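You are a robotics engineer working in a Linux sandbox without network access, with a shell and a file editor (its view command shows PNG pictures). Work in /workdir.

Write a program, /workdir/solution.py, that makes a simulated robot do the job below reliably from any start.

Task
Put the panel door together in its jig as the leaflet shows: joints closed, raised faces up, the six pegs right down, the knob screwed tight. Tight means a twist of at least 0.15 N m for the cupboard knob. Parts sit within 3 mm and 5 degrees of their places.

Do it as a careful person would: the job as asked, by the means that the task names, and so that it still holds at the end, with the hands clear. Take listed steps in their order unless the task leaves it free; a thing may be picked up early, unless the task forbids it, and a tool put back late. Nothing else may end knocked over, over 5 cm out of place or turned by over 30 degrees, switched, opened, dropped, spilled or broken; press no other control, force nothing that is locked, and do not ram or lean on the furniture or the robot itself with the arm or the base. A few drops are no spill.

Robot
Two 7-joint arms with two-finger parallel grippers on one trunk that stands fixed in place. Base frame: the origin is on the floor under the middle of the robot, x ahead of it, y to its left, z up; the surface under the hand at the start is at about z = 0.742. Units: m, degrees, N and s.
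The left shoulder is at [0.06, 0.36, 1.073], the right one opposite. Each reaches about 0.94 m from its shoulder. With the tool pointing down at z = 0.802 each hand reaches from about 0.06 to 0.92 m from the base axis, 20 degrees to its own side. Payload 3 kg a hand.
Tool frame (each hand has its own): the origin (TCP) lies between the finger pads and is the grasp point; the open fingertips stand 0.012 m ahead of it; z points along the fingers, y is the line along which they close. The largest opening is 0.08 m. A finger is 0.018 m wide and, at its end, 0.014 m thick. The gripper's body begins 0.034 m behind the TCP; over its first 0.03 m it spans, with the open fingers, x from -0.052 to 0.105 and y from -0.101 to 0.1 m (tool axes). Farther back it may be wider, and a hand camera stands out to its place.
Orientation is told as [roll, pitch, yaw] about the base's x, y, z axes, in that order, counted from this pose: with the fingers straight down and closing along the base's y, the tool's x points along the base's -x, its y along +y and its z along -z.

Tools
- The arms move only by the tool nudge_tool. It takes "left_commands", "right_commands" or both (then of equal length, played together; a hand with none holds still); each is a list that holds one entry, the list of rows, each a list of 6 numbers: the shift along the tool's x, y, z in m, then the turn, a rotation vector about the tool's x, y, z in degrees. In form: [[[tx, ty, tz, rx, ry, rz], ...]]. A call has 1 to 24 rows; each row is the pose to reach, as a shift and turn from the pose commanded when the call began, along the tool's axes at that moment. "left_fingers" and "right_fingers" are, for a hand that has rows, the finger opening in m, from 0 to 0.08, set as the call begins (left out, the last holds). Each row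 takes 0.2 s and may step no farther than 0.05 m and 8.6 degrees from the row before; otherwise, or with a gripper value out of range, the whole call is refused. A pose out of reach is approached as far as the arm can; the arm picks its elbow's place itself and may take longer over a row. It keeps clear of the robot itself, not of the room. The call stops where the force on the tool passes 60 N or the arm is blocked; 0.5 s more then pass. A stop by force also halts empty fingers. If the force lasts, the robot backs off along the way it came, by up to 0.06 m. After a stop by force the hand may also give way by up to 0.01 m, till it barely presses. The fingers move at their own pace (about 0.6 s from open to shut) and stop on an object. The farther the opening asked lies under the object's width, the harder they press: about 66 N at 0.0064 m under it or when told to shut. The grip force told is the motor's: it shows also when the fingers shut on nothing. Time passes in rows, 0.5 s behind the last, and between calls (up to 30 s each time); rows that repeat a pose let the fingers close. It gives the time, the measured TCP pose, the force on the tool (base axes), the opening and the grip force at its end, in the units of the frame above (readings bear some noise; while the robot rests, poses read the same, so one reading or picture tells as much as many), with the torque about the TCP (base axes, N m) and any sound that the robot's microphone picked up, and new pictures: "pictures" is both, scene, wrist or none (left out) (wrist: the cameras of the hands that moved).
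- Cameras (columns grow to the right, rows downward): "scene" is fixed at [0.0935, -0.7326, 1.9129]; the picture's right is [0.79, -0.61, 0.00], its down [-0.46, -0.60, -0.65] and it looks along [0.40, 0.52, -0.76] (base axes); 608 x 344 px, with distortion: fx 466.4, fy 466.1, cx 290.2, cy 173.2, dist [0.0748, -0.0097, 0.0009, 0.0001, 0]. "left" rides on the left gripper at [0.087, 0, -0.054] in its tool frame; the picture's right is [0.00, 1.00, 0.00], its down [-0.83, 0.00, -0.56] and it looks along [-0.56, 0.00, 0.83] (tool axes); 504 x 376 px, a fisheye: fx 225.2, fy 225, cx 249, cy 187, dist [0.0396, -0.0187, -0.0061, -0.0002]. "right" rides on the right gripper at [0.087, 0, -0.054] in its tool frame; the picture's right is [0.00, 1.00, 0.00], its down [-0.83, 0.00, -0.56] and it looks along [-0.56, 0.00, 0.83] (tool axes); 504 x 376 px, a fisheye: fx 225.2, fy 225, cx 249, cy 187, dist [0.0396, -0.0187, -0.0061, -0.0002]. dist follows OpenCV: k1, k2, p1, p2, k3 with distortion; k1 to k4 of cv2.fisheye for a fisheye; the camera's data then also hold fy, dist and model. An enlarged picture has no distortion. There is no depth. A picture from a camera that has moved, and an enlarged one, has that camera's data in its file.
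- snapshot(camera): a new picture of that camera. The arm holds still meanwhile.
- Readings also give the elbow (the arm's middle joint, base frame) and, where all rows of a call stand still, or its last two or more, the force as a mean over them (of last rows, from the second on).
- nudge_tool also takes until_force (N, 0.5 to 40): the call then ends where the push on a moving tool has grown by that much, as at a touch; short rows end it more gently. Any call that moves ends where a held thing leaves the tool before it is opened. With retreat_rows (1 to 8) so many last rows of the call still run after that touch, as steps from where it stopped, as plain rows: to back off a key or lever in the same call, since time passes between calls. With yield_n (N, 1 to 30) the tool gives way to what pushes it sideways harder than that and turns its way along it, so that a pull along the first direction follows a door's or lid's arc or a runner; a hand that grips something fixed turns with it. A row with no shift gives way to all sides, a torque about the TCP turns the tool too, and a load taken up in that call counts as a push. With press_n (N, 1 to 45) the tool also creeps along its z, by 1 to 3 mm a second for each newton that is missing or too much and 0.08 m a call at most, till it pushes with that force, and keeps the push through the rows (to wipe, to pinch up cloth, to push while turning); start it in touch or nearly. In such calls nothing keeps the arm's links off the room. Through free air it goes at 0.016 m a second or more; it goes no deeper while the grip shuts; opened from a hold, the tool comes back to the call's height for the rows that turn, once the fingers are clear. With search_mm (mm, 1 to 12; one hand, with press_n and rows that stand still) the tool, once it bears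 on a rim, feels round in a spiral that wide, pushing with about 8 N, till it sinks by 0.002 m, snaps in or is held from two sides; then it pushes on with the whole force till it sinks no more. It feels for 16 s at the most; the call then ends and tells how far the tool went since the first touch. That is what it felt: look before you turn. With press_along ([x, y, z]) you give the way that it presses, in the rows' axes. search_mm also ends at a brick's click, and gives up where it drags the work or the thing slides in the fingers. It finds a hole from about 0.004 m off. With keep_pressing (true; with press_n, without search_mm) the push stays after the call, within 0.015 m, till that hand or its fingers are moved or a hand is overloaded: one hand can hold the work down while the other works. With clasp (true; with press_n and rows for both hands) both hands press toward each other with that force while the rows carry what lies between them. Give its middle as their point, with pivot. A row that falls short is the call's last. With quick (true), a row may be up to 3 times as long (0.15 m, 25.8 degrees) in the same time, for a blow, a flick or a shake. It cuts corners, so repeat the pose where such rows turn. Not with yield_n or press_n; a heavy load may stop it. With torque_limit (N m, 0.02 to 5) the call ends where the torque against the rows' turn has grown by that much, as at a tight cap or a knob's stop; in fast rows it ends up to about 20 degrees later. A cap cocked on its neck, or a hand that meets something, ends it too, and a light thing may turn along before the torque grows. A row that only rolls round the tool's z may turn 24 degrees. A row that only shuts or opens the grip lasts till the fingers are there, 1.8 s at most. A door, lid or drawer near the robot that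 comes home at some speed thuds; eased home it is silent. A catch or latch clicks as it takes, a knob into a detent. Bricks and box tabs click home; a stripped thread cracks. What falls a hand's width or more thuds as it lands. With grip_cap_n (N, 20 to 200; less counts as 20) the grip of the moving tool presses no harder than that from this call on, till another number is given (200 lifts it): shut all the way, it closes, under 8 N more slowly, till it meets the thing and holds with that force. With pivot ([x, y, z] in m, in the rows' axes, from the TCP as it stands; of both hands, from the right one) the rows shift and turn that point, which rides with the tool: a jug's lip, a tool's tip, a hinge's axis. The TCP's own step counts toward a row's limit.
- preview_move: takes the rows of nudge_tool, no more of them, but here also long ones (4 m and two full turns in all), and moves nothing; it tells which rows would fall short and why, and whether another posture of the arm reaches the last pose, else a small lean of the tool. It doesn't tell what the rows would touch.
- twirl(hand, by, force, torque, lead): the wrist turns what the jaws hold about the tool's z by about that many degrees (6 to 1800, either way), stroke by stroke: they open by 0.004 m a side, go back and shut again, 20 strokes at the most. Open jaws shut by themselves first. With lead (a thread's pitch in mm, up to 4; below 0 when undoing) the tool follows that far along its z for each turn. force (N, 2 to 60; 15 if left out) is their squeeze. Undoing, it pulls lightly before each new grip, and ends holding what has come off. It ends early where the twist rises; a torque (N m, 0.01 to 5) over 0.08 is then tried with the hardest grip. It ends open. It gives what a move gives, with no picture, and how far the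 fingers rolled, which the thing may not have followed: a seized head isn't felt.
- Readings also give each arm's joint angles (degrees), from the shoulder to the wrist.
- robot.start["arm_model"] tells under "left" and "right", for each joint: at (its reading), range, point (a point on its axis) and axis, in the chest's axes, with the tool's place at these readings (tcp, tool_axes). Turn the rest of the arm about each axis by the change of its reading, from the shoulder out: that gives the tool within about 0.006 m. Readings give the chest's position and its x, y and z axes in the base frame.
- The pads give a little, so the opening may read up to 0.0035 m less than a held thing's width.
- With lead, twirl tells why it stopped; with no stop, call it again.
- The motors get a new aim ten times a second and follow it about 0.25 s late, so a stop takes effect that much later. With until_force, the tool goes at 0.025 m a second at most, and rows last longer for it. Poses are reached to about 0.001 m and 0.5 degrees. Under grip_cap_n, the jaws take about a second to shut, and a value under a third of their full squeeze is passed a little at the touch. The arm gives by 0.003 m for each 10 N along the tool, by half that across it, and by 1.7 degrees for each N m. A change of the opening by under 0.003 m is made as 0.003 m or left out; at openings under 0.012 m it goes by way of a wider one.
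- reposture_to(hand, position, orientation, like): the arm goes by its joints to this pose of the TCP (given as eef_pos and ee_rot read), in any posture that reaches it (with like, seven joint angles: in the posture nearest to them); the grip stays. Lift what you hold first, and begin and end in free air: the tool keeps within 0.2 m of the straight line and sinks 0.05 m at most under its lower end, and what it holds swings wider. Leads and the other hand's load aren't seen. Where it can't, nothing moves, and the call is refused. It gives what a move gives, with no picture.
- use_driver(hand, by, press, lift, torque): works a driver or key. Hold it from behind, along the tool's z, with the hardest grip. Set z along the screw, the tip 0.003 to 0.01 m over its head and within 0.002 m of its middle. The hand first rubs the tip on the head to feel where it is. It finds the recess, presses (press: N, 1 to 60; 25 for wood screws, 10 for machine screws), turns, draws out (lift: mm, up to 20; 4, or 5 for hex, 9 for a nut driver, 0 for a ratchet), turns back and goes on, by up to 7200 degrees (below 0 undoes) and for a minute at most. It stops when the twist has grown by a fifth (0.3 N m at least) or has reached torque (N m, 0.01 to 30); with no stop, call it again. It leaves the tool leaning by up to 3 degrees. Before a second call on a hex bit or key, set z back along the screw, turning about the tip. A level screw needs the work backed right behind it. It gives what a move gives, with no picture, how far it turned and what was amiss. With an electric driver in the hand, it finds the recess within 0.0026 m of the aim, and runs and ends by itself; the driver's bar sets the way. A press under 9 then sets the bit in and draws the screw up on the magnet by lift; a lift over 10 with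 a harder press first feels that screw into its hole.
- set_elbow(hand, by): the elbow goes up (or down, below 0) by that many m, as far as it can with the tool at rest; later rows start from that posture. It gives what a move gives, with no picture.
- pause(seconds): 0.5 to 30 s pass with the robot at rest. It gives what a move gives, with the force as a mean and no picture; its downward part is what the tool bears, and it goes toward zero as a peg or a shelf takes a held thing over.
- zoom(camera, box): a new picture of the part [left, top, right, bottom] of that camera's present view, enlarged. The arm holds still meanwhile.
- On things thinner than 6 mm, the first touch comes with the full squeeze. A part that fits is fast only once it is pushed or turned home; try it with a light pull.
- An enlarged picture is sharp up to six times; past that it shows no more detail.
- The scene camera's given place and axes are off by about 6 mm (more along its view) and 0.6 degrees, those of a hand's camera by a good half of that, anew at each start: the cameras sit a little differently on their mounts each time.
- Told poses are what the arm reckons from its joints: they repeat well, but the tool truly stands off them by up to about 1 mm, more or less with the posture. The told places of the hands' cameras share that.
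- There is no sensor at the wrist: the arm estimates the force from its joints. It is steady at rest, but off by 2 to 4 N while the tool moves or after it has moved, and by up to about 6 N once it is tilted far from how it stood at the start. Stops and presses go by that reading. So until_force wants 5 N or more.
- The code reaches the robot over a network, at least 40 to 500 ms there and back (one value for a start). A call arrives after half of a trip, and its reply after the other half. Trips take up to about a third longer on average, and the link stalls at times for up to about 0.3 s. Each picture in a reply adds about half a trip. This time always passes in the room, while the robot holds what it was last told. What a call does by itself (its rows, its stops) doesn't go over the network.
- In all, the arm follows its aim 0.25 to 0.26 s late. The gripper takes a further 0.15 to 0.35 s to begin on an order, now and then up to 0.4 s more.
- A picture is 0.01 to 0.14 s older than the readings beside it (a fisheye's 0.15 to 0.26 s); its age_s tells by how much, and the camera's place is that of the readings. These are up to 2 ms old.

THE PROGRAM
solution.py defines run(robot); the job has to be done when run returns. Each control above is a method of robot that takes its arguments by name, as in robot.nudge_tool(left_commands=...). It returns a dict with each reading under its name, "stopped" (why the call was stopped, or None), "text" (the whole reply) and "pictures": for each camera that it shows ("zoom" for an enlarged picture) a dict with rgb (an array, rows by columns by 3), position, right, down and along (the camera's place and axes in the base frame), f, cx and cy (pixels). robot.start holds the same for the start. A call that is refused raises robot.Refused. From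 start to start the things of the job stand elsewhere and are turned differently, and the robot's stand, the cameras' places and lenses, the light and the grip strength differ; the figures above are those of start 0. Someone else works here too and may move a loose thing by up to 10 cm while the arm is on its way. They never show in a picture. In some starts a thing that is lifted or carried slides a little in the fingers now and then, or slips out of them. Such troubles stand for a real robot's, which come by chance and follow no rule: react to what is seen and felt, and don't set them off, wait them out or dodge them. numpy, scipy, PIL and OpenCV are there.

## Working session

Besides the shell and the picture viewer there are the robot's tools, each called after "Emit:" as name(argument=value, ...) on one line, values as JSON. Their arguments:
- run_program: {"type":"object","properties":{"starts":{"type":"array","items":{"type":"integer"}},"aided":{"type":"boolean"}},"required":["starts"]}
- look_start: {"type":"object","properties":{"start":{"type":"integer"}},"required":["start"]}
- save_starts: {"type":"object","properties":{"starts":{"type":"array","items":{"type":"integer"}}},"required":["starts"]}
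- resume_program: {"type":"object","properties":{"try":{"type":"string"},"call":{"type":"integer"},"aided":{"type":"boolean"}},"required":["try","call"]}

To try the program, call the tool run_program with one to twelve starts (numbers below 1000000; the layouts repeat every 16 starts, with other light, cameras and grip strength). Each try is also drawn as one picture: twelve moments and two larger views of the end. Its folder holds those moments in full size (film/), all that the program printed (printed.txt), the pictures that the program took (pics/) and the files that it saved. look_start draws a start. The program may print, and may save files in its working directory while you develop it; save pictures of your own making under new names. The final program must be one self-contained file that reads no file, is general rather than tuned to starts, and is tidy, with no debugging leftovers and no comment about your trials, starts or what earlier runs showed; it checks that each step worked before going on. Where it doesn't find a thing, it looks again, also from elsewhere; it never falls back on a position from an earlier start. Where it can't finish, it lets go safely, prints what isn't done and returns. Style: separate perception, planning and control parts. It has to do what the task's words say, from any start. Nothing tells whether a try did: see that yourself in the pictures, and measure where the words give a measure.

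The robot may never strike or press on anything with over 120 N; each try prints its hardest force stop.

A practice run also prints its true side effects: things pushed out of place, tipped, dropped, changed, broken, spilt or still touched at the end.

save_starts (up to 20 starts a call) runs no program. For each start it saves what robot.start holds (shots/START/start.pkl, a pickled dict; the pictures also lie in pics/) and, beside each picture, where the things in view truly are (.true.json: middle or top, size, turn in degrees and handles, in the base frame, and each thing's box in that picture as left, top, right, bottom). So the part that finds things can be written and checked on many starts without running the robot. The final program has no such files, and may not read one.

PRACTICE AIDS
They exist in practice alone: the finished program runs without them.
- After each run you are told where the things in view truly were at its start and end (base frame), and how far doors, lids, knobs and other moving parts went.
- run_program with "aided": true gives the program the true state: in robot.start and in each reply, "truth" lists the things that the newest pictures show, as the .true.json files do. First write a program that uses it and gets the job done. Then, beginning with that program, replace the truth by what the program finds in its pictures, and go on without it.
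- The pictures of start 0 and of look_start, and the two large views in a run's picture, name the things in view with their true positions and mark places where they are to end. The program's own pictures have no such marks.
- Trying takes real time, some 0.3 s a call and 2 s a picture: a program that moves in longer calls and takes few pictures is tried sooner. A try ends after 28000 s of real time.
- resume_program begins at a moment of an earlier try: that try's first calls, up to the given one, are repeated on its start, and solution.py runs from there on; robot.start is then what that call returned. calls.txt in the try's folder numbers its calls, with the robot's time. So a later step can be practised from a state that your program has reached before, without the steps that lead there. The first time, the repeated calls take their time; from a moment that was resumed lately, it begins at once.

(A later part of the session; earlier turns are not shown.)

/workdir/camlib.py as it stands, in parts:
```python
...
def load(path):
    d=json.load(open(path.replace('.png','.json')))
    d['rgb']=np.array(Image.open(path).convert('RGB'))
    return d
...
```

```bash
cd /workdir && cat src/e_plan.py src/f_control.py
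```

```text
# ======================================================================================
# Planning
# ======================================================================================

HOVER = 0.10
BUILD_AREA = Shape("build area", [(-234, 0, -182, 182, 0, 50)])

Grasp = namedtuple("Grasp", "pose width cost")
Transfer = namedtuple("Transfer", "reach grasp opening goal")
Push = namedtuple("Push", "reach start opening")


class Solid:
    """The boxes of some things in the base frame."""

    def __init__(self, things):
        self.centres = np.concatenate([apply(t.pose, t.shape.boxes.mean(2)) for t in things])
        self.halves = np.concatenate([np.diff(t.shape.boxes) / 2 * t.pose[:3, :3].T for t in things])

    def gap(self, other):
        """The least gap to the other solid along any separating axis; below 0 where they overlap."""
        a, b = np.broadcast_arrays(self.halves[:, None], other.halves[None])
        crossed = np.cross(unit(a)[:, :, :, None], unit(b)[:, :, None]).reshape(*a.shape[:2], 9, 3)
        halves = np.concatenate([a, b], 2)
        axes = unit(np.concatenate([halves, crossed + 1e-6], 2))
        apart = np.abs(axes @ (self.centres[:, None] - other.centres[None])[..., None])[..., 0]
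        return (apart - np.abs(axes @ halves.swapaxes(2, 3)).sum(3)).max(2).min()


class Room:
    """Tells where the hand fits between the things on the bench."""

    def __init__(self, bench, *without):
        self.things = Solid(bench.scene(*without))
        self.ground = Solid([bench.jig.board, bench.jig.table])

    def fits(self, tool, opening, margin):
        fingers, body = Solid([Thing(fingers_shape(opening), tool)]), Solid([Thing(HAND_BODY, tool)])
        return (fingers.gap(self.things) > margin and body.gap(self.things) > margin + 2 * MM
                and fingers.gap(self.ground) > 0.5 * MM and body.gap(self.ground) > 4 * MM)

    def admits(self, tool, opening, margin):
        """Whether the hand can come down to this pose from above."""
        return all(self.fits(backed_off(tool, distance * MM), opening, margin) for distance in (0, 25, 60))


def backed_off(tool, distance):
    """The tool moved up, as steeply as it can be while staying astride what it has between its fingers."""
    return shifted(tool, square_to(UP, tool[:3, 1]) * distance)


def pointing_down(yaw, lean=0.0):
    """A tool orientation; lean swings the fingertips away from the camera's side."""
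    return yawed(yaw) @ turn([0, -lean * DEG, 0]) @ POINTING_DOWN


def fingertip_drop(rotation):
    """How far the lowest corner of a fingertip lies under the TCP."""
    return FINGER_HALF_WIDTH * abs(rotation[2, 0]) - FINGERTIP * rotation[2, 2]


class Reach:
    """Which tool poses one arm takes with ease, with its elbow up."""

    def __init__(self, side, start):
        model = start["arm_model"][side]
        points = np.array(model["point"])
        self.side = side
        self.sign = 1 if side == "left" else -1
        self.shoulder = points[0] + start["chest position"]
        self.upper_arm, self.forearm = np.linalg.norm(points[[3, 4]] - points[[0, 3]], axis=1)
        hand = model["tcp"] - points[5]
        self.hand_length = abs(hand @ model["axis"][6])
        self.wrist_offset = np.sqrt(hand @ hand - self.hand_length ** 2)
        self.roll_middle = np.mean(model["range"][6]) * -np.sign(hand @ model["axis"][6])

    def bearing(self, point):
        return heading(point - self.shoulder)

    def posture(self, tool):
        """Stretch of the arm (1 is straight), bend of the wrist, and its roll from mid-range."""
        axis = tool[:3, 2]
        flange = tool[:3, 3] - self.hand_length * axis - self.shoulder
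        outward = square_to(flange, axis)
        wrist = flange - self.wrist_offset * outward
        span = np.linalg.norm(wrist)
        cosine = (self.forearm ** 2 + span ** 2 - self.upper_arm ** 2) / (2 * self.forearm * span)
        bend = angle_between(wrist / span, axis) - np.arccos(min(cosine, 1)) / DEG
        roll = heading(-outward @ tool[:3, :2])
        return span / (self.upper_arm + self.forearm), bend, wrapped(roll - self.roll_middle)

    def strain(self, tool):
        """0 for an easy pose, more near the arm's limits, and infinite beyond them."""
        stretch, bend, roll = self.posture(tool)
        strains = [ramp(stretch, 0.92, 0.985), ramp(stretch, 0.42, 0.32), ramp(bend, 15, -10), ramp(abs(roll), 110, 156)]
        return 2 * sum(np.square(strains)) if max(strains) < 1 else np.inf

    def between(self, start, goal):
        """Poses on the straight way to the goal, turning the way round that the wrist can."""
        swings = [swing(-UP, pose[:3, 2]) for pose in (start, goal)]
        yaws = [heading(turn(-tilt) @ -pose[:3, 0]) for tilt, pose in zip(swings, (start, goal))]
        expected = np.diff([self.posture(pose)[2] + self.bearing(pose[:3, 3]) for pose in (start, goal)])[0]
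        yaw = expected + wrapped(yaws[1] - yaws[0] - expected)
        shift, tilt = goal[:3, 3] - start[:3, 3], swings[1] - swings[0]
        count = int(max(np.linalg.norm(shift) / 0.04, (abs(yaw) + np.linalg.norm(tilt) / DEG) / 7.5)) + 1
        return [frame(start[:3, 3] + part * shift, turn(swings[0] + part * tilt) @ pointing_down(yaws[0] + part * yaw))
                for part in np.arange(1, count + 1) / count]


def plan_route(reach, start, goal, room, opening, load=None):
    """Up, across and down again, no higher than needed; load is a thing posed in the tool frame."""
    for rise in np.array([0, 15, 30, 50, 80, 130, 200]) * MM:
        height = max(start[2, 3], goal[2, 3]) + rise
        first, last = (shifted(pose, UP * (height - pose[2, 3])) for pose in (start, goal))
        across = reach.between(first, last)
        halfway = [shifted(b, (a - b)[:3, 3] / 2) for a, b in zip([first] + across, across)]
        if room is None or all(
                room.fits(pose, opening, 8 * MM) and not (load and min(
                    Solid([Thing(load.shape, pose @ load.pose)]).gap(solid) for solid in (room.things, room.ground)) < 6 * MM)
                for pose in across + halfway):
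            break
    up = reach.between(start, first) + [first] if height > start[2, 3] + 3 * MM else []
    down = [last] + reach.between(last, goal) if height > goal[2, 3] + 3 * MM else [goal]
    return up + across + down


def grasp_at(point, closing, down, lean, width, cost):
    sideways = np.cross(closing, down)
    return Grasp(frame(point, turn(-closing * lean * DEG) @ np.array([sideways, closing, down]).T), width, cost)


def flat_grasps(shape):
    """Grasps across the width of a part that lies on a face, in the part's frame."""
    room = min(np.diff(shape.boxes[0])[:, 0] @ shape.along / 2 - 14 * MM, 45 * MM)
    options = itertools.product((1, -1), (0, 10, -10, 20, -20, -30), np.linspace(-room, room, 7), (3, 6))
    for flip, lean, offset, clearance in options:
        point = shape.along * offset + UP * (clearance * MM + fingertip_drop(pointing_down(0, lean)))
        cost = abs(lean) / 20 + abs(offset) / (30 * MM) + clearance / 3
        yield grasp_at(point, flip * shape.across, -UP, lean, shape.size @ shape.across, cost)


def upright_grasps(shape):
    height, leans = (36, (0, 10, -10, 20, -20, -30, -40)) if shape is PEG else (21, (0, 15, -15, -30))
    for yaw, lean in itertools.product(range(0, 360, 15), leans):
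        yield grasp_at(UP * height * MM, yawed(yaw)[:, 1], -UP, lean, shape.size[0], abs(lean) / 20)


def toppled_grasps(thing):
    """Grasps of a peg or knob on its side, aslant, so that the same hold can stand it up."""
    aim = UP * (31 if thing.shape is PEG else 20) * MM
    height = apply(thing.pose, aim)[2] - thing.cloud[:, 2].min()
    closing = unit(np.cross(thing.pose[2, :3], UP))
    for flip, lean in itertools.product((1, -1), range(-80, 81, 5)):
        grasp = grasp_at(aim, flip * closing, -UP, lean, thing.shape.size[0], abs(lean) / 40)
        rotation = thing.pose[:3, :3] @ grasp.pose[:3, :3]
        if rotation[2, 2] < -0.5:
            back = max((fingertip_drop(rotation) + MM - height) / -rotation[2, 2], 0)
            yield grasp._replace(pose=grasp.pose @ frame([0, 0, -back]))


def grasps_of(thing):
    if thing.shape not in TURNED:
        return list(flat_grasps(thing.shape))
    return list(upright_grasps(thing.shape) if thing.tilt < 45 else toppled_grasps(thing))


def alike(shape, pose):
    """The poses in which the shape looks the same as in this one."""
    step = 30 if shape in TURNED else 180 if shape.reversible else 360
    return [pose @ frame(rotation=yawed(yaw)) for yaw in range(0, 360, step)]


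def plan_transfer(bench, reaches, thing, goals, grasps=None):
    """The easiest way for one hand to take the thing and set it in one of the goal poses, or None."""
    room = Room(bench, thing)
    for spare, margin in ((7 * MM, 4 * MM), (3.5 * MM, 1.5 * MM)):
        options = []
        for reach, grasp in itertools.product(reaches, grasps or grasps_of(thing)):
            source, opening = thing.pose @ grasp.pose, grasp.width + 2 * spare
            cost = grasp.cost + reach.strain(source) + np.linalg.norm(source[:3, 3] - reach.shoulder)
            if cost < np.inf and room.admits(source, opening, margin):
                for goal in goals:
                    target = goal @ grasp.pose
                    effort = 3 * np.linalg.norm((target - source)[:3, 3]) + angle_between(source[:3, 0], target[:3, 0]) / 400
                    options.append((cost + effort + reach.strain(target), Transfer(reach, grasp, opening, goal)))
        for cost, transfer in sorted(options, key=lambda option: option[0]):
            if cost < np.inf and room.admits(transfer.goal @ transfer.grasp.pose, transfer.opening, margin):
                return transfer
    return None


def parking_spots(bench, thing, near, most=40):
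    """Poses on the board, clear of the build area and of all other things, the nearest first."""
    jig, shape = bench.jig, thing.shape
    others, build_area = Solid(bench.scene(thing)), Solid([Thing(BUILD_AREA, jig.pose)])
    spots = []
    if shape is PEG:
        holes = [jig.at(*hole) for hole in HOLDER_HOLES]
        pegs = [other for other in bench.loose if other.shape is PEG]
        spots = [hole for hole in holes if all(peg.distance(apply(hole, [PEG.middle]))[0] > 8 * MM for peg in pegs)]
    grid = [jig.at(x, y, yaw=yaw) for x in range(-258, 30, 15) for y in range(-405, 406, 15)
            for yaw in ((0,) if shape in TURNED else (0, 90))]
    grid = [pose for pose in grid if jig.board.distance(apply(pose, shape.cloud * [1, 1, 0])).max() < MM]
    grid.sort(key=lambda pose: np.linalg.norm(pose[:3, 3] - near))
    for elbow_room in (30 * MM, 18 * MM, 6 * MM):
        free = (pose for pose in grid for solid in [Solid([Thing(shape, pose)])]
                if solid.gap(build_area) > 0 and solid.gap(others) > elbow_room)
        spots = spots or list(itertools.islice(free, most // 4 if shape in TURNED else most))
    step = 30 if shape in TURNED else 180
    return [spot @ frame(rotation=yawed(yaw)) for spot in spots for yaw in range(0, 360, step)]


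def pusher_opening(shape):
    """How far apart the fingertips are set to push this part."""
    return 0.0 if shape in RAILS else min(shape.size[1] - 54 * MM, WIDEST_OPENING)


def corridor(jig, place):
    """The space that a flat part and the fingers sweep as it is set down and slid home."""
    half_x, half_y = place.shape.size[:2] / 2 / MM
    fingers = pusher_opening(place.shape) / 2 / MM + 28
    boxes = [(place.start - half_x, place.x + half_x, place.y - half_y, place.y + half_y, 0, 50),
             (place.start - half_x - 24, place.start, place.y - fingers, place.y + fingers, 0, 50)]
    if place.shape in RAILS:
        boxes.append((place.start - 30, place.start + 30, place.y - half_y - 24, place.y + half_y + 24, 0, 50))
    return Solid([Thing(Shape("corridor", boxes), jig.pose)])


def things_in_the_way(bench, place, thing):
    if place.start is None:
        return []
    lane = corridor(bench.jig, place)
    return [other for other in bench.loose if other is not thing and lane.gap(Solid([other])) < 4 * MM]


def plan_push(bench, reaches, thing, contact, length):
    """How to push the thing into the jig with the fingertips, from the point contact on; or None."""
    jig, room, opening = bench.jig, Room(bench, thing), pusher_opening(thing.shape)
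    options = []
    for reach, flip, lean in itertools.product(reaches, (1, -1), (0, 8, 16, 24)):
        rotation = pointing_down(heading(jig.inward * flip), lean * flip)
        height = 3 * MM + fingertip_drop(rotation)
        ahead = FINGER_HALF_WIDTH / np.cos(lean * DEG) + (height - 8 * MM) * np.tan(lean * DEG)
        start = shifted(frame([*contact[:2], jig.level + height], rotation), -jig.inward * ahead)
        stroke = [shifted(start, jig.inward * distance) for distance in np.linspace(-4 * MM, length, 6)]
        cost = max(map(reach.strain, stroke)) + lean / 20 + 0.5 * reaches.index(reach)
        if cost < np.inf and all(room.fits(pose, opening, 1.5 * MM) for pose in stroke):
            options.append((cost, Push(reach, start, opening)))
    return min(options, key=lambda option: option[0])[1] if options else None


def viewpoint(lens, point, distance, yaw, slant, lean):
    """The tool pose that has its camera look at the point, slant degrees off the vertical."""
    rotation = pointing_down(yaw, lean)
    return frame(point - distance * pointing_down(yaw, slant)[:, 2] - rotation @ lens, rotation)


def plan_look(reach, lens, room, point, distance, slant, yaws):
    """A pose from which the arm sees the point, as nearly at this slant as it can; or None."""
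    for more, yaw in itertools.product(range(0, 45, 8), yaws):
        pose = viewpoint(lens, point, distance, yaw, slant + more, min(slant + more - 22, 20))
        if slant + more < 56 and reach.strain(pose) < 1.5 and (room is None or room.fits(pose, WIDEST_OPENING, 20 * MM)):
            return pose
    return None


# ======================================================================================
# Control
# ======================================================================================

TOUCH = 9.0


class Setback(Exception):
    """A step did not go as planned; it is worth looking again and having another go."""


class Unfinished(Exception):
    """The job cannot be carried on."""


class Arm:
    """One arm with its gripper and its camera."""

    def __init__(self, robot, side):
        self.robot, self.side = robot, side
        self.reading = robot.start
        self.reach = Reach(side, robot.start)
        self.camera = Camera()
        self.lens = apply(inverse(self.pose), robot.start["pictures"][side]["position"])
        self.aim = self.pose
        self.load = None

    def read(self, name):
        return np.array(self.reading[f"{self.side}_{name}"])

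    @property
    def pose(self):
        return frame(self.read("eef_pos"), Rotation.from_euler("xyz", self.read("ee_rot") * DEG).as_matrix() @ POINTING_DOWN)

    @property
    def opening(self):
        return float(self.read("gripper_width"))

    def short_of(self, goal):
        return np.linalg.norm((goal - self.pose)[:3, 3])

    def askew_to(self, goal):
        return np.linalg.norm(turn_vector(self.pose[:3, :3].T @ goal[:3, :3])) / DEG

    def nudge(self, poses, opening=None, **options):
        """One call through these poses; tells whether it was stopped."""
        steps = [inverse(self.aim) @ pose for pose in poses]
        options[f"{self.side}_commands"] = [[np.r_[step[:3, 3], turn_vector(step[:3, :3]) / DEG].tolist() for step in steps]]
        if opening is not None:
            options[f"{self.side}_fingers"] = float(np.clip(opening, 0, WIDEST_OPENING))
        self.reading = self.robot.nudge_tool(**options)
        stopped = bool(self.reading["stopped"])
        self.reckon_aim(None if stopped or "press_n" in options else poses[-1])
        return stopped

    def reckon_aim(self, asked):
        """Rows count from the pose last commanded, round which the readings scatter."""
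        if asked is None or self.short_of(asked) > 5 * MM or self.askew_to(asked) > 1.5:
            self.aim = self.pose
        else:
            shift = 0.25 * (self.pose - asked)[:3, 3]
            twist = 0.25 * turn_vector(self.pose[:3, :3] @ asked[:3, :3].T)
            self.aim = shifted(turned_about(asked, asked[:3, 3], twist), shift)

    def follow(self, poses, opening=None):
        """Moves through free air."""
        for first in range(0, len(poses), 23):
            rows = poses[max(first - 1, 0):first + 23]
            if self.nudge(rows, opening) or self.short_of(rows[-1]) > 9 * MM or self.askew_to(rows[-1]) > 4:
                raise Setback(f"the {self.side} arm did not get where it should: {self.reading['stopped'] or 'out of reach'}")

    def glide(self, goal, opening=None):
        self.follow(self.reach.between(self.aim, goal), opening)

    def feel(self, goal, force=TOUCH):
        """Creeps toward the goal; tells whether it met that force on the way."""
        return self.nudge(self.reach.between(self.aim, goal), until_force=force)

    def step(self, offset):
        self.nudge(self.reach.between(self.aim, shifted(self.aim, offset)))

    def set_fingers(self, opening):
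        self.nudge([self.aim] * 2, opening)

    def search_down(self, force, width):
        """Presses down and feels round for a hole."""
        self.nudge([self.aim] * 2, press_n=force, search_mm=width, press_along=(-self.aim[2, :3]).tolist())

    def look(self, point, radius):
        """The whole picture of the hand's camera, and an enlarged one of the ball round the point."""
        wide = View(self.robot.snapshot(camera=self.side)["pictures"][self.side], self.camera, self.pose, self.opening)
        half = np.clip(wide.focal[0] * np.arctan(radius / np.linalg.norm(point - wide.eye)), 35, 150)
        centre = np.clip(wide.project(point), half + 1, wide.size - half - 1)
        picture = self.robot.zoom(camera=self.side, box=[int(edge) for edge in (*centre - half, *centre + half)])
        return [wide, View(picture["pictures"]["zoom"], self.camera, self.pose, self.opening)]


class Hands:
    """Both arms, one at work while the other waits at its side."""

    def __init__(self, robot):
        self.arms = [Arm(robot, side) for side in ("left", "right")]
        self.bench = None

    @property
    def arm(self):
        """The arm that moved last."""
        return self.arms[0]

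    @property
    def reaches(self):
        return [arm.reach for arm in self.arms]

    @property
    def room(self):
        return self.bench and Room(self.bench)

    def travel(self, arm, goal, opening=None):
        widest = max(arm.opening, opening or 0.0)
        arm.follow(plan_route(arm.reach, arm.aim, goal, self.room, widest, arm.load) + [goal], opening)

    def rest(self, arm):
        aside = frame(arm.reach.shoulder + [0.36, 0.26 * arm.reach.sign, -0.02], pointing_down(10 * arm.reach.sign))
        if arm.short_of(aside) > 0.03:
            self.travel(arm, aside)

    def go(self, reach, goal, opening=None):
        """Brings the arm of this reach to the goal, and gives that arm."""
        self.arms.sort(key=lambda arm: arm.reach is not reach)
        self.rest(self.arms[1])
        self.travel(self.arm, goal, opening)
        return self.arm

    def look_at(self, point, distance, radius, slant=8, arms=None, yaws=None):
        """Views of the point by the first of the arms that can get one; none if neither can."""
        for arm in arms or self.arms:
            headings = yaws or [arm.reach.bearing(point) * share for share in (0.4, 1)]
            pose = plan_look(arm.reach, arm.lens, self.room, point, distance, slant, headings)
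            if pose is not None:
                return self.go(arm.reach, pose, WIDEST_OPENING).look(point, radius)
        return []

    def nearest_first(self, point):
        return sorted(self.arms, key=lambda arm: np.linalg.norm(point - arm.reach.shoulder))
```

```bash
cd /workdir && cat src/g_job.py rv.py x1.py
```

```text
# ======================================================================================
# The job
# ======================================================================================

ROUGH_BOARD_LEVEL = 0.754
ORBIT = ((-70, 32, 0), (0, 48, 18), (0, 8, -17), (70, 32, 0), (140, 32, 0))


class Scout:
    """Moves the cameras about to find the jig and the parts."""

    def __init__(self, hands):
        self.hands = hands

    def take_stock(self):
        hands = self.hands
        bench = hands.bench = Bench(self.seek_jig())
        orbits = [view for arm in list(hands.arms) for view in self.calibrate(arm)]
        views = self.survey()
        if bench.refit_jig(views) < LIKELY:
            raise Setback("the hinge stile cannot be made out")
        bench.loose = find_flat_parts(views, bench.jig, [s for s in bench.missing() if s not in TURNED], bench.scene())
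        for arm in hands.arms:
            bench.refine_camera(arm.camera, views + orbits)
        bench.refit_jig(views)
        bench.loose = []
        bench.find_missing(views)
        return bench

    def seek_jig(self):
        for x, y in itertools.product((0.75, 0.6, 0.85), (0.1, 0.3, -0.1, -0.3)):
            point = np.array([x, y, ROUGH_BOARD_LEVEL])
            jig = find_jig(self.hands.look_at(point, 0.36, 0.25, 20, self.hands.nearest_first(point)), ROUGH_BOARD_LEVEL)
            if jig:
                return jig
        raise Unfinished("the jig with the hinge stile is nowhere to be seen")

    def orbit(self, arm, thing):
        bearing, room = arm.reach.bearing(thing.middle), self.hands.room
        poses = [viewpoint(arm.lens, thing.middle, 0.2, bearing - arm.reach.sign * yaw, slant, lean) for yaw, slant, lean in ORBIT]
        return [pose for pose in poses if arm.reach.strain(pose) < 3 and room.fits(pose, WIDEST_OPENING, 20 * MM)]

    def calibrate(self, arm):
        """Calibrates the arm's camera on a part that lies flat on the board, and gives the views."""
        jig = self.hands.bench.jig
        for y in (280, 100, 380, 200, 0):
            views = self.hands.look_at(jig.at(-150, y * arm.reach.sign)[:3, 3], 0.3, 0.2, arms=[arm])
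            parts = [part for part in find_plain_parts(views, jig.level, RAILS + PANELS + MUNTINS)
                     if jig.board.distance(part.cloud).max() < 40 * MM and len(self.orbit(arm, part)) == len(ORBIT)]
            if parts:
                target = max(parts, key=lambda part: part.score + part.shape.radius - 0.3 * abs(part.middle[1] - arm.pose[1, 3]))
                views = [self.hands.go(arm.reach, pose).look(target.middle, 0.1) for pose in self.orbit(arm, target)]
                if calibrate(arm.camera, target, [enlarged for _, enlarged in views]) > SURE:
                    return sum(views, [])
                arm.camera.correction = np.zeros(6)
        raise Setback(f"the {arm.side} camera cannot be calibrated")

    def survey(self, shift=0):
        """Views of the whole board and its surroundings."""
        views = []
        for arm in list(self.hands.arms):
            stations = [(-215, 80), (-215, 260), (-215, 440), (-15, 440), (-15, 260), (-15, 80)]
            for x, y in stations:
                point = self.hands.bench.jig.at(x + shift, (y + shift) * arm.reach.sign)[:3, 3]
                views += self.hands.look_at(point, 0.27, 0.15, arms=[arm])
        return views

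    def look_round(self, point):
        jig, views = self.hands.bench.jig, []
        point = np.array([*point[:2], jig.level])
        for x, y in ((-60, 70), (50, 50), (50, -50), (-60, -70)):
            station = point + (x * jig.inward + y * jig.leftward) * MM
            views += self.hands.look_at(station, 0.24, 0.14, arms=self.hands.nearest_first(point))
        return views

    def find_again(self, points):
        """Looks for the missing parts round these points, and then all over the board."""
        bench = self.hands.bench
        searches = [(self.look_round, point) for point in points] + [(self.survey, shift) for shift in (30, -30)]
        for search, where in searches:
            if bench.missing():
                views = search(where)
                bench.check(views)
                bench.find_missing(views)

    def find_groove(self, rail):
        for side in (90, -90, 60, -60, 120, -120):
            if not rail.sides_known:
                views = self.hands.look_at(rail.middle, 0.2, 0.09, 45, yaws=[heading(rail.pose[:3, 0]) + side])
                if views:
                    self.confirm(rail, views)
                    self.hands.bench.find_groove(rail, views)
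        if not rail.sides_known:
            raise Setback("the groove of an end rail cannot be made out")

    def confirm(self, thing, views):
        """Makes sure that the thing and all else in the views lie where they are thought to."""
        bench = self.hands.bench
        gone = bench.check(views, thing)
        if not bench.refit(thing, views):
            bench.loose.remove(thing)
            gone.append(thing)
        if gone:
            self.find_again([lost.middle for lost in gone])
            raise Setback(f"the {gone[-1].shape.name} was not where it had been")


class Fitter:
    """Puts the door together, one place at a time, going by what is known of the bench."""

    def __init__(self, hands, scout):
        self.hands, self.scout, self.bench = hands, scout, hands.bench

    @property
    def jig(self):
        return self.bench.jig

    # ---------------------------------------------------------------- choosing the next step

    def advance(self, places):
        """Does the next thing that brings one of these places nearer to being filled."""
        pairs = [(place, thing) for place in places for thing in self.bench.loose if thing.shape is place.shape]
        if not pairs:
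            self.scout.find_again([])
            raise Setback(f"no {places[0].shape.name} was in sight")
        place, thing = min(pairs, key=lambda pair: self.effort(*pair))
        in_the_way = things_in_the_way(self.bench, place, thing)
        if in_the_way:
            self.park(in_the_way[0])
        elif thing.tilt > 45:
            self.park(thing)
        elif not thing.sides_known:
            self.scout.find_groove(thing)
        elif place.shape is PEG:
            self.drive_peg(thing, place)
        elif place.shape is KNOB:
            self.screw_knob(thing, place)
        elif self.lined_up(thing, place):
            self.push_home(thing, place)
        else:
            self.line_up(thing, place)

    def effort(self, place, thing):
        distance = np.linalg.norm(thing.middle - self.jig.at(place.start or place.x, place.y)[:3, 3])
        return len(things_in_the_way(self.bench, place, thing)) + distance

    def lane(self, place):
        """The y at which a flat part has to be slid in, going by the parts that take it."""
        if place.shape in RAILS:
            return self.jig.local(apply(self.bench.hinge.pose, [0, place.y * MM, 0]))[1]
        rails = [rail for rail in RAIL_PLACES if place.shape is KNOB_STILE or abs(rail.y - place.y) < 90]
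        return place.y + np.mean([self.rail_end(self.bench.fitted[rail]) - rail.y for rail in rails])

    def rail_end(self, rail):
        ends = self.jig.local(apply(rail.pose, np.array([[-70, 0, 0], [70, 0, 0]]) * MM))
        return ends[ends[:, 0].argmin(), 1]

    def offset(self, thing, place):
        """How far a flat part is from its place along and across its lane, and how far it is turned."""
        x, y, _ = self.jig.local(thing.pose[:3, 3])
        yaw = heading(thing.pose[:3, 0]) - heading(self.jig.inward) - place.yaw
        return x - place.x, y - self.lane(place), wrapped(2 * yaw) / 2 if thing.shape.reversible else wrapped(yaw)

    def lined_up(self, thing, place):
        along, across, yaw = self.offset(thing, place)
        return along > place.start - place.x - 6 and abs(across) < 1.2 and abs(yaw) < 1.5 and thing.tilt < 1

    # ---------------------------------------------------------------- taking and setting down

    def take(self, thing, goals):
        """Picks the thing up in a hold that suits one of the goals; gives that transfer."""
        transfer = plan_transfer(self.bench, self.hands.reaches, thing, goals)
        if transfer is None:
            raise Setback(f"the {thing.shape.name} cannot be got at")
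        hover = shifted(thing.pose @ transfer.grasp.pose, UP * HOVER)
        arm = self.hands.go(transfer.reach, hover, transfer.opening)
        self.scout.confirm(thing, arm.look(thing.middle, thing.shape.radius + 15 * MM))
        tool = thing.pose @ transfer.grasp.pose
        arm.glide(backed_off(tool, 45 * MM if thing.shape is not PEG else 25 * MM))
        if arm.feel(tool) and arm.short_of(tool) > 3 * MM:
            raise Setback(f"the fingers met something on the way down to the {thing.shape.name}")
        arm.set_fingers(0.0)
        if not -4.5 * MM < arm.opening - transfer.grasp.width < 2.5 * MM:
            raise Setback(f"the fingers did not close on the {thing.shape.name}")
        self.bench.loose.remove(thing)
        arm.load = Thing(thing.shape, inverse(transfer.grasp.pose))
        arm.step(UP * 25 * MM)
        return transfer

    def bring(self, transfer, height):
        """Carries the load to this height over its goal and looks how it hangs; gives the views."""
        arm = self.hands.go(transfer.reach, shifted(transfer.goal @ transfer.grasp.pose, UP * height))
        held = Thing(arm.load.shape, arm.pose @ arm.load.pose)
        views = arm.look(held.middle - UP * 10 * MM, held.shape.radius + 25 * MM)
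        seen = refit_in_hand(held, arm.pose, views, self.bench.scene())
        if seen.score > LIKELY:
            arm.load.pose = inverse(arm.pose) @ seen.pose
        return views

    def let_go(self, thing, pose, opening):
        arm = self.hands.arm
        arm.set_fingers(opening)
        arm.load, thing.pose = None, pose
        self.bench.loose.append(thing)
        arm.step(UP * 50 * MM)

    def move(self, thing, goals):
        transfer = self.take(thing, goals)
        self.bring(transfer, 27 * MM)
        arm = self.hands.arm
        tool = transfer.goal @ inverse(arm.load.pose)
        arm.glide(shifted(tool, UP * 22 * MM))
        if arm.feel(shifted(tool, -UP * MM)) and arm.short_of(tool) > 5 * MM:
            raise Setback(f"the {thing.shape.name} met something as it was set down")
        self.let_go(thing, transfer.goal, transfer.opening)

    def park(self, thing):
        self.move(thing, parking_spots(self.bench, thing, thing.middle))

    def recover(self, setback):
        arm = self.hands.arm
        arm.load = None
        arm.set_fingers(arm.opening + 8 * MM)
        arm.step(UP * 50 * MM)
        self.scout.find_again([arm.pose[:3, 3]])

    # ---------------------------------------------------------------- the flat parts

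    def inspect(self, thing, place):
        views = self.hands.look_at(self.jig.at(-85, 0.7 * place.y)[:3, 3], 0.25, 0.16)
        self.bench.follow_board(views)
        for neighbour in self.bench.fitted.values():
            self.bench.refit(neighbour, views)
        self.scout.confirm(thing, views)

    def line_up(self, thing, place):
        self.move(thing, alike(thing.shape, self.jig.at(place.start, self.lane(place), yaw=place.yaw)))
        self.inspect(thing, place)

    def push_home(self, thing, place):
        along, _, _ = self.offset(thing, place)
        contact = thing.pose[:3, 3] - self.jig.inward * thing.shape.size[0] / 2
        push = plan_push(self.bench, self.hands.reaches, thing, contact, -along * MM)
        if push is None:
            raise Setback(f"there is no room to push the {thing.shape.name}")
        behind = shifted(push.start, -self.jig.inward * 4 * MM)
        arm = self.hands.go(push.reach, shifted(behind, UP * 45 * MM), push.opening)
        arm.glide(shifted(behind, UP * 25 * MM))
        if arm.feel(behind):
            raise Setback(f"the fingers met something behind the {thing.shape.name}")
        arm.feel(shifted(push.start, self.jig.inward * (2.5 - along) * MM), 7)
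        travelled = (arm.pose - push.start)[:3, 3] @ self.jig.inward
        arm.step(-self.jig.inward * 6 * MM)
        arm.step(UP * 50 * MM)
        thing.pose = shifted(thing.pose, self.jig.inward * min(travelled, -along * MM))
        self.inspect(thing, place)
        along, across, yaw = self.offset(thing, place)
        if abs(along) > 1.5 or abs(across) > 2 or abs(yaw) > 2:
            raise Setback(f"the {thing.shape.name} did not go home")
        self.record(thing, place)

    def record(self, thing, place):
        self.bench.loose.remove(thing)
        self.bench.fitted[place] = thing

    # ---------------------------------------------------------------- the pegs and the knob

    def seat_of(self, place):
        """The stile that takes this peg or knob, and the place as it lies on that stile."""
        if place.x > 0:
            return self.bench.hinge, self.bench.hinge.pose @ inverse(HINGE_POSE) @ frame(np.array(place[1:4]) * MM)
        stile = self.bench.fitted[STILE_PLACE]
        return stile, stile.pose @ frame(np.array([place.x - STILE_PLACE.x, place.y, place.z]) * MM)

    def offer(self, thing, place, height):
        """Holds the thing this high over its place; gives the tool's pose for it, and the opening."""
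        stile, seat = self.seat_of(place)
        transfer = self.take(thing, alike(thing.shape, seat))
        views = self.bring(transfer, height + 15 * MM)
        arm = self.hands.arm
        self.bench.loose.append(Thing(thing.shape, arm.pose @ arm.load.pose))
        self.bench.refit(stile, views)
        self.bench.loose.pop()
        tool = frame(self.seat_of(place)[1][:3, 3], transfer.goal[:3, :3]) @ inverse(arm.load.pose)
        arm.glide(shifted(tool, UP * height))
        return tool, transfer.opening

    def drive_peg(self, peg, place):
        tool, opening = self.offer(peg, place, 23 * MM)
        arm = self.hands.arm
        if arm.feel(shifted(tool, -UP * MM)) and arm.short_of(tool) > 15 * MM:
            arm.search_down(15, 4)
        self.let_go(peg, self.seat_of(place)[1], opening)
        self.record(peg, place)

    def screw_knob(self, knob, place):
        tool, opening = self.offer(knob, place, 13 * MM)
        arm = self.hands.arm
        arm.feel(tool)
        for _ in range(4):
            arm.reading = arm.robot.twirl(hand=arm.side, by=1080, force=15, torque=0.25, lead=1.5)
            arm.reckon_aim(None)
        self.let_go(knob, self.seat_of(place)[1], opening)
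        self.record(knob, place)


def run(robot):
    hands = Hands(robot)
    scout = Scout(hands)
    bench = scout.take_stock()
    fitter = Fitter(hands, scout)
    for step in LEAFLET_STEPS:
        setbacks = 0
        while places := [place for place in step if place not in bench.fitted]:
            try:
                fitter.advance(places)
            except Setback as setback:
                setbacks += 1
                if setbacks > 3:
                    raise
                fitter.recover(setback)
    hands.rest(hands.arm)
exec(open('/workdir/off.py').read())
SH={x.name:x for x in (*STILES,*RAILS,*PANELS,*MUNTINS,*TURNED)}
def stream(f):
    with open(f,'rb') as fh:
        while True:
            try: yield pickle.load(fh)
            except EOFError: return
def rdir(r): return glob.glob(f'/workdir/runs/{r}*')[0]
def views(r,lo=0,hi=1e9):
    out={}
    for n,side,p,pose,op,corr in stream(rdir(r)+'/views.pkl'):
        if lo<=n<=hi:
            p['rgb']=cv2.imdecode(p['rgb'],1)[...,::-1]; c=Camera(); c.correction=corr; out[n]=View(p,c,pose,op); out[n].side=side
    return out
def states(r): return dict(stream(rdir(r)+'/states.pkl'))
def bench_at(r,n):
    S=states(r); st=S[max(k for k in S if k<=n)]
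    def mk(d):
        t=Thing(SH[d[0]],d[1]); t.sides_known=d[2]; return t
    b=Bench(Jig(st['jig'])); b.hinge.pose=st['hinge']; b.loose=[mk(d) for d in st['loose']]; b.fitted={PLACES[i]:mk(d) for i,d in st['fitted'].items()}
    return b
ST=pickle.load(open('/workdir/shots/0/start.pkl','rb')); RS=[Reach(h,ST) for h in('left','right')]
def EXPERIMENT(r):
    hands=Hands(r); arm=hands.arm
    np.set_printoptions(precision=2)
    for p,yaw in (((0.62,0.10,0.84),0),((0.55,0.0,0.84),-90)):
        hands.go(arm.reach,frame(p,pointing_down(yaw)),0.03)
        cmd=arm.pose
        def mv(d,name,n=1,**o):
            nonlocal cmd
            d=np.array(d)*MM; loc=cmd[:3,:3].T@d
            arm.reading=r.nudge_tool(left_commands=[[[*map(float,loc),0,0,0]]*n],**o); cmd=shifted(cmd,d)
            L(name,d/MM,'err',_d(arm.pose,cmd,np.eye(3)))
        mv((0,0,0),'still'); mv((0,0,0),'still',5)
        mv((0,0,-25),'feel',until_force=9); mv((0,0,0),'still',3); mv((0,0,-5),'feel',until_force=9)
        for d in ((0,1,0),(0,.5,0),(0,-.5,0),(0,-1,0),(1,0,0),(-1,0,0)): mv(d,'plain')
        mv((0,0,-5),'feel',until_force=9)
        mv((0,0,35),'plain'); mv((0,0,-25),'plain'); mv((0,0,-10),'plain'); mv((0,0,35),'plain')
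        mv((0,0,-25),'feel',until_force=9);mv((40,0,0),'feel',until_force=9);mv((40,0,0),'feel',until_force=9)
```

```bash
cd /workdir && ls runs/014_start0 runs/014_start0/film | head -40; head -c 1500 runs/014_start0/calls.txt; echo; tail -c 1500 runs/014_start0/calls.txt; python - <<'E'
import pickle
s=pickle.load(open('shots/0/start.pkl','rb'))
import pprint
print(s.keys())
pprint.pprint(s['arm_model'],width=200,compact=True)
E
```

```text
runs/014_start0:
calls.txt
film
film.png
log.txt
pics
printed.txt
solution.py
states.pkl
views.pkl

runs/014_start0/film:
00_0s.png
01_31s.png
02_76s.png
03_100s.png
04_157s.png
05_203s.png
06_283s.png
07_351s.png
08_440s.png
09_547s.png
10_756s.png
11_886s.png
1 4.5 s nudge_tool
2 8.1 s nudge_tool
3 8.5 s snapshot
4 8.8 s zoom
5 12.2 s nudge_tool
6 12.5 s snapshot
7 12.9 s zoom
8 18.0 s nudge_tool
9 18.3 s snapshot
10 18.7 s zoom
11 22.6 s nudge_tool
12 22.9 s snapshot
13 23.3 s zoom
14 26.0 s nudge_tool
15 26.3 s snapshot
16 26.7 s zoom
17 30.6 s nudge_tool
18 30.9 s snapshot
19 31.3 s zoom
20 34.6 s nudge_tool
21 34.9 s snapshot
22 35.3 s zoom
23 41.2 s nudge_tool
24 43.4 s nudge_tool
25 47.4 s nudge_tool
26 47.6 s snapshot
27 48.0 s zoom
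28 52.7 s nudge_tool
29 53.0 s snapshot
30 53.6 s zoom
31 57.5 s nudge_tool
32 57.8 s snapshot
33 58.2 s zoom
34 61.0 s nudge_tool
35 61.3 s snapshot
36 61.7 s zoom
37 65.6 s nudge_tool
38 65.9 s snapshot
39 66.4 s zoom
40 69.7 s nudge_tool
41 69.9 s snapshot
42 70.5 s zoom
43 76.4 s nudge_tool
44 78.0 s nudge_tool
45 78.2 s snapshot
46 78.6 s zoom
47 81.0 s nudge_tool
48 81.2 s snapshot
49 81.7 s zoom
50 84.0 s nudge_tool
51 84.3 s snapshot
52 84.7 s zoom
53 87.3 s nudge_tool
54 87.5 s snapshot
55 87.9 s zoom
56 90.2 s nudge_tool
57 90.6 s snapshot
58 91.0 s zoom
59 93.7 s nudge_tool
60 94.0 s snapshot
61 94.4 s zoom
62 100.0 s nudge_tool
63 101.2 s nudge_tool
64 105.6 s nudge_tool
65 105.8 s snapshot
66 106.3 s zoom
67 108.6 s nudge_tool
68 108.9 s snapshot
69 109.3 s zoom
70 111.6 s nudge_tool
71 111.9 s snapshot
72 112.3 s zoom
73 114.8 s nudge_tool
74 115.1 s snapshot
75 115.6 s zoom
76 118.0 s nudge_tool
77 118.2 s snapshot
78 118.6 s zoom
79 121.0 s nudge_tool
80 121.2 s snapshot
81 121.7
ge_tool
445 756.6 s snapshot
446 757.0 s zoom
447 758.4 s nudge_tool
448 761.0 s nudge_tool
449 762.5 s nudge_tool
450 763.6 s nudge_tool
451 767.4 s nudge_tool
452 767.7 s snapshot
453 768.1 s zoom
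454 769.2 s nudge_tool
455 771.0 s nudge_tool
456 772.5 s nudge_tool
457 773.7 s nudge_tool
458 778.3 s nudge_tool
459 778.5 s snapshot
460 778.9 s zoom
461 781.9 s nudge_tool
462 782.9 s nudge_tool
463 784.6 s nudge_tool
464 790.2 s nudge_tool
465 791.1 s nudge_tool
466 792.3 s nudge_tool
467 795.2 s nudge_tool
468 795.4 s snapshot
469 795.8 s zoom
470 802.5 s nudge_tool
471 803.7 s nudge_tool
472 809.2 s nudge_tool
473 811.5 s nudge_tool
474 811.8 s snapshot
475 812.2 s zoom
476 813.5 s nudge_tool
477 816.1 s nudge_tool
478 817.7 s nudge_tool
479 818.7 s nudge_tool
480 822.7 s nudge_tool
481 823.0 s snapshot
482 823.4 s zoom
483 824.5 s nudge_tool
484 826.2 s nudge_tool
485 827.8 s nudge_tool
486 829.0 s nudge_tool
487 833.3 s nudge_tool
488 833.5 s snapshot
489 833.9 s zoom
490 839.8 s nudge_tool
491 841.7 s nudge_tool
492 846.7 s nudge_tool
493 847.7 s nudge_tool
494 849.5 s nudge_tool
495 854.8 s nudge_tool
496 855.8 s nudge_tool
497 857.0 s nudge_tool
498 859.7 s nudge_tool
499 860.0 s snapshot
500 860.3 s zoom
501 866.2 s nudge_tool
502 871.3 s nudge_tool
503 871.5 s snapshot
504 872.0 s zoom
505 873.3 s nudge_tool
506 875.9 s nudge_tool
507 877.9 s nudge_tool
508 879.0 s nudge_tool
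509 881.4 s nudge_tool
510 882.7 s nudge_tool
511 884.0 s nudge_tool
512 885.7 s nudge_tool
dict_keys(['stopped', 'text', 'time_s', 'left_eef_pos', 'left_ee_rot', 'left_wrist_force', 'left_torque', 'left_gripper_width', 'left_finger_force', 'left_joint angles', 'left_elbow', 'right_eef_pos', 'right_ee_rot', 'right_wrist_force', 'right_torque', 'right_gripper_width', 'right_finger_force', 'right_joint angles', 'right_elbow', 'chest position', 'chest axes', 'pictures', 'arm_model'])
{'left': {'at': [-4.0, -16.33, -0.38, 145.54, -0.18, 50.77, -4.26],
          'axis': [[0.0, 0.0, -1.0], [-0.0697, 0.9976, 0.0], [0.2805, 0.0196, -0.9597], [-0.076, 0.9971, -0.0018], [-0.7727, -0.0577, 0.6321], [-0.074, 0.9973, 0.0006], [-0.0004, -0.0006, 1.0]],
          'point': [[0.06, 0.36, 0.0], [0.06, 0.36, 0.0], [-0.0286, 0.3538, 0.3032], [0.0503, 0.3599, 0.3264], [0.399, 0.3861, 0.1476], [0.399, 0.3861, 0.1476], [0.4868, 0.3927, 0.0407]],
          'range': [[-164.0, 164.0], [-99.0, 99.0], [-164.0, 164.0], [6.0, 174.0], [-164.0, 164.0], [-33.0, 179.0], [-209.0, 119.0]],
          'slides': [False, False, False, False, False, False, False],
          'tcp': [0.4868, 0.3928, -0.0593],
          'tool_axes': [[-1.0, 0.0003, -0.0004], [0.0003, 1.0, 0.0006], [0.0004, 0.0006, -1.0]]},
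 'right': {'at': [32.61, -15.51, 8.55, 130.63, 2.52, 64.72, 39.81],
           'axis': [[0.0, 0.0, 1.0], [-0.5389, 0.8424, 0.0], [-0.2252, -0.1441, 0.9636], [-0.6536, 0.7558, -0.0398], [0.695, 0.5786, -0.4268], [-0.6398, 0.7685, -0.0001], [0.0003, 0.0001, -1.0]],
           'point': [[0.06, -0.36, 0.0], [0.06, -0.36, 0.0], [-0.0112, -0.4055, 0.3045], [0.0484, -0.3528, 0.3263], [0.3401, -0.1053, 0.237], [0.3401, -0.1053, 0.237], [0.4077, -0.049, 0.13]],
           'range': [[-164.0, 164.0], [-99.0, 99.0], [-164.0, 164.0], [6.0, 174.0], [-164.0, 164.0], [-33.0, 179.0], [-209.0, 119.0]],
           'slides': [False, False, False, False, False, False, False],
           'tcp': [0.4077, -0.049, 0.03],
           'tool_axes': [[-1.0, 0.0006, -0.0003], [0.0006, 1.0, 0.0001], [0.0003, 0.0001, -1.0]]}}
```

View /workdir/start0/pics/000_scene.png

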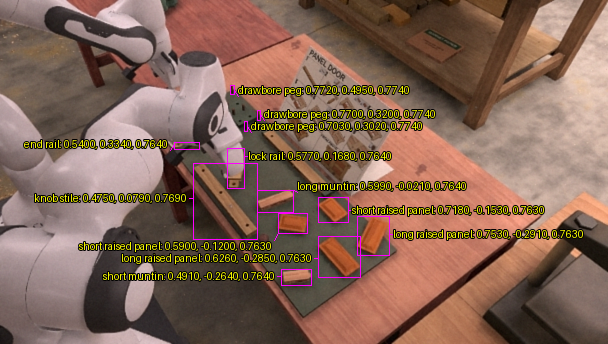

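```bash
cd /workdir && tail -n 22 runs/014_start0/log.txt | cut -c1-520; python - <<'E'
import cv2,glob,numpy as np
fs=sorted(glob.glob('/workdir/runs/014_start0/film/*.png'))[6:]
im=[cv2.imread(f) for f in fs]
print(im[0].shape)
im=[cv2.resize(i,(480,272)) for i in im]
cv2.imwrite('/workdir/pics/m1.png',np.vstack([np.hstack(im[:3]),np.hstack(im[3:])]))
E
```

```text
    out = f(*a, **k)
  File "solution.py", line 1455, in find_again
    views = search(where)
  File "solution.py", line 1446, in look_round
    views += self.hands.look_at(station, 0.24, 0.14, arms=self.hands.nearest_first(point))
             ~~~~~~~~~~~~~~~~~~^^^^^^^^^^^^^^^^^^^^^^^^^^^^^^^^^^^^^^^^^^^^^^^^^^^^^^^^^^^
  File "solution.py", line 1367, in look_at
    return self.go(arm.reach, pose, WIDEST_OPENING).look(point, radius)
           ~~~~~~~^^^^^^^^^^^^^^^^^^^^^^^^^^^^^^^^^
  File "solution.py", line 1357, in go
    self.rest(self.arms[1])
    ~~~~~~~~~^^^^^^^^^^^^^^
  File "solution.py", line 1352, in rest
    self.travel(arm, aside)
    ~~~~~~~~~~~^^^^^^^^^^^^
  File "solution.py", line 1347, in travel
    arm.follow(plan_route(arm.reach, arm.aim, goal, self.room, widest, arm.load) + [goal], opening)
    ~~~~~~~~~~^^^^^^^^^^^^^^^^^^^^^^^^^^^^^^^^^^^^^^^^^^^^^^^^^^^^^^^^^^^^^^^^^^^^^^^^^^^^^^^^^^^^^
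  File "solution.py", line 1297, in follow
    raise Setback(f"the {self.side} arm did not get where it should: {self.reading['stopped'] or 'out of reach'}")
<run_path>.Setback: the right arm did not get where it should: out of reach

(400, 640, 3)
```

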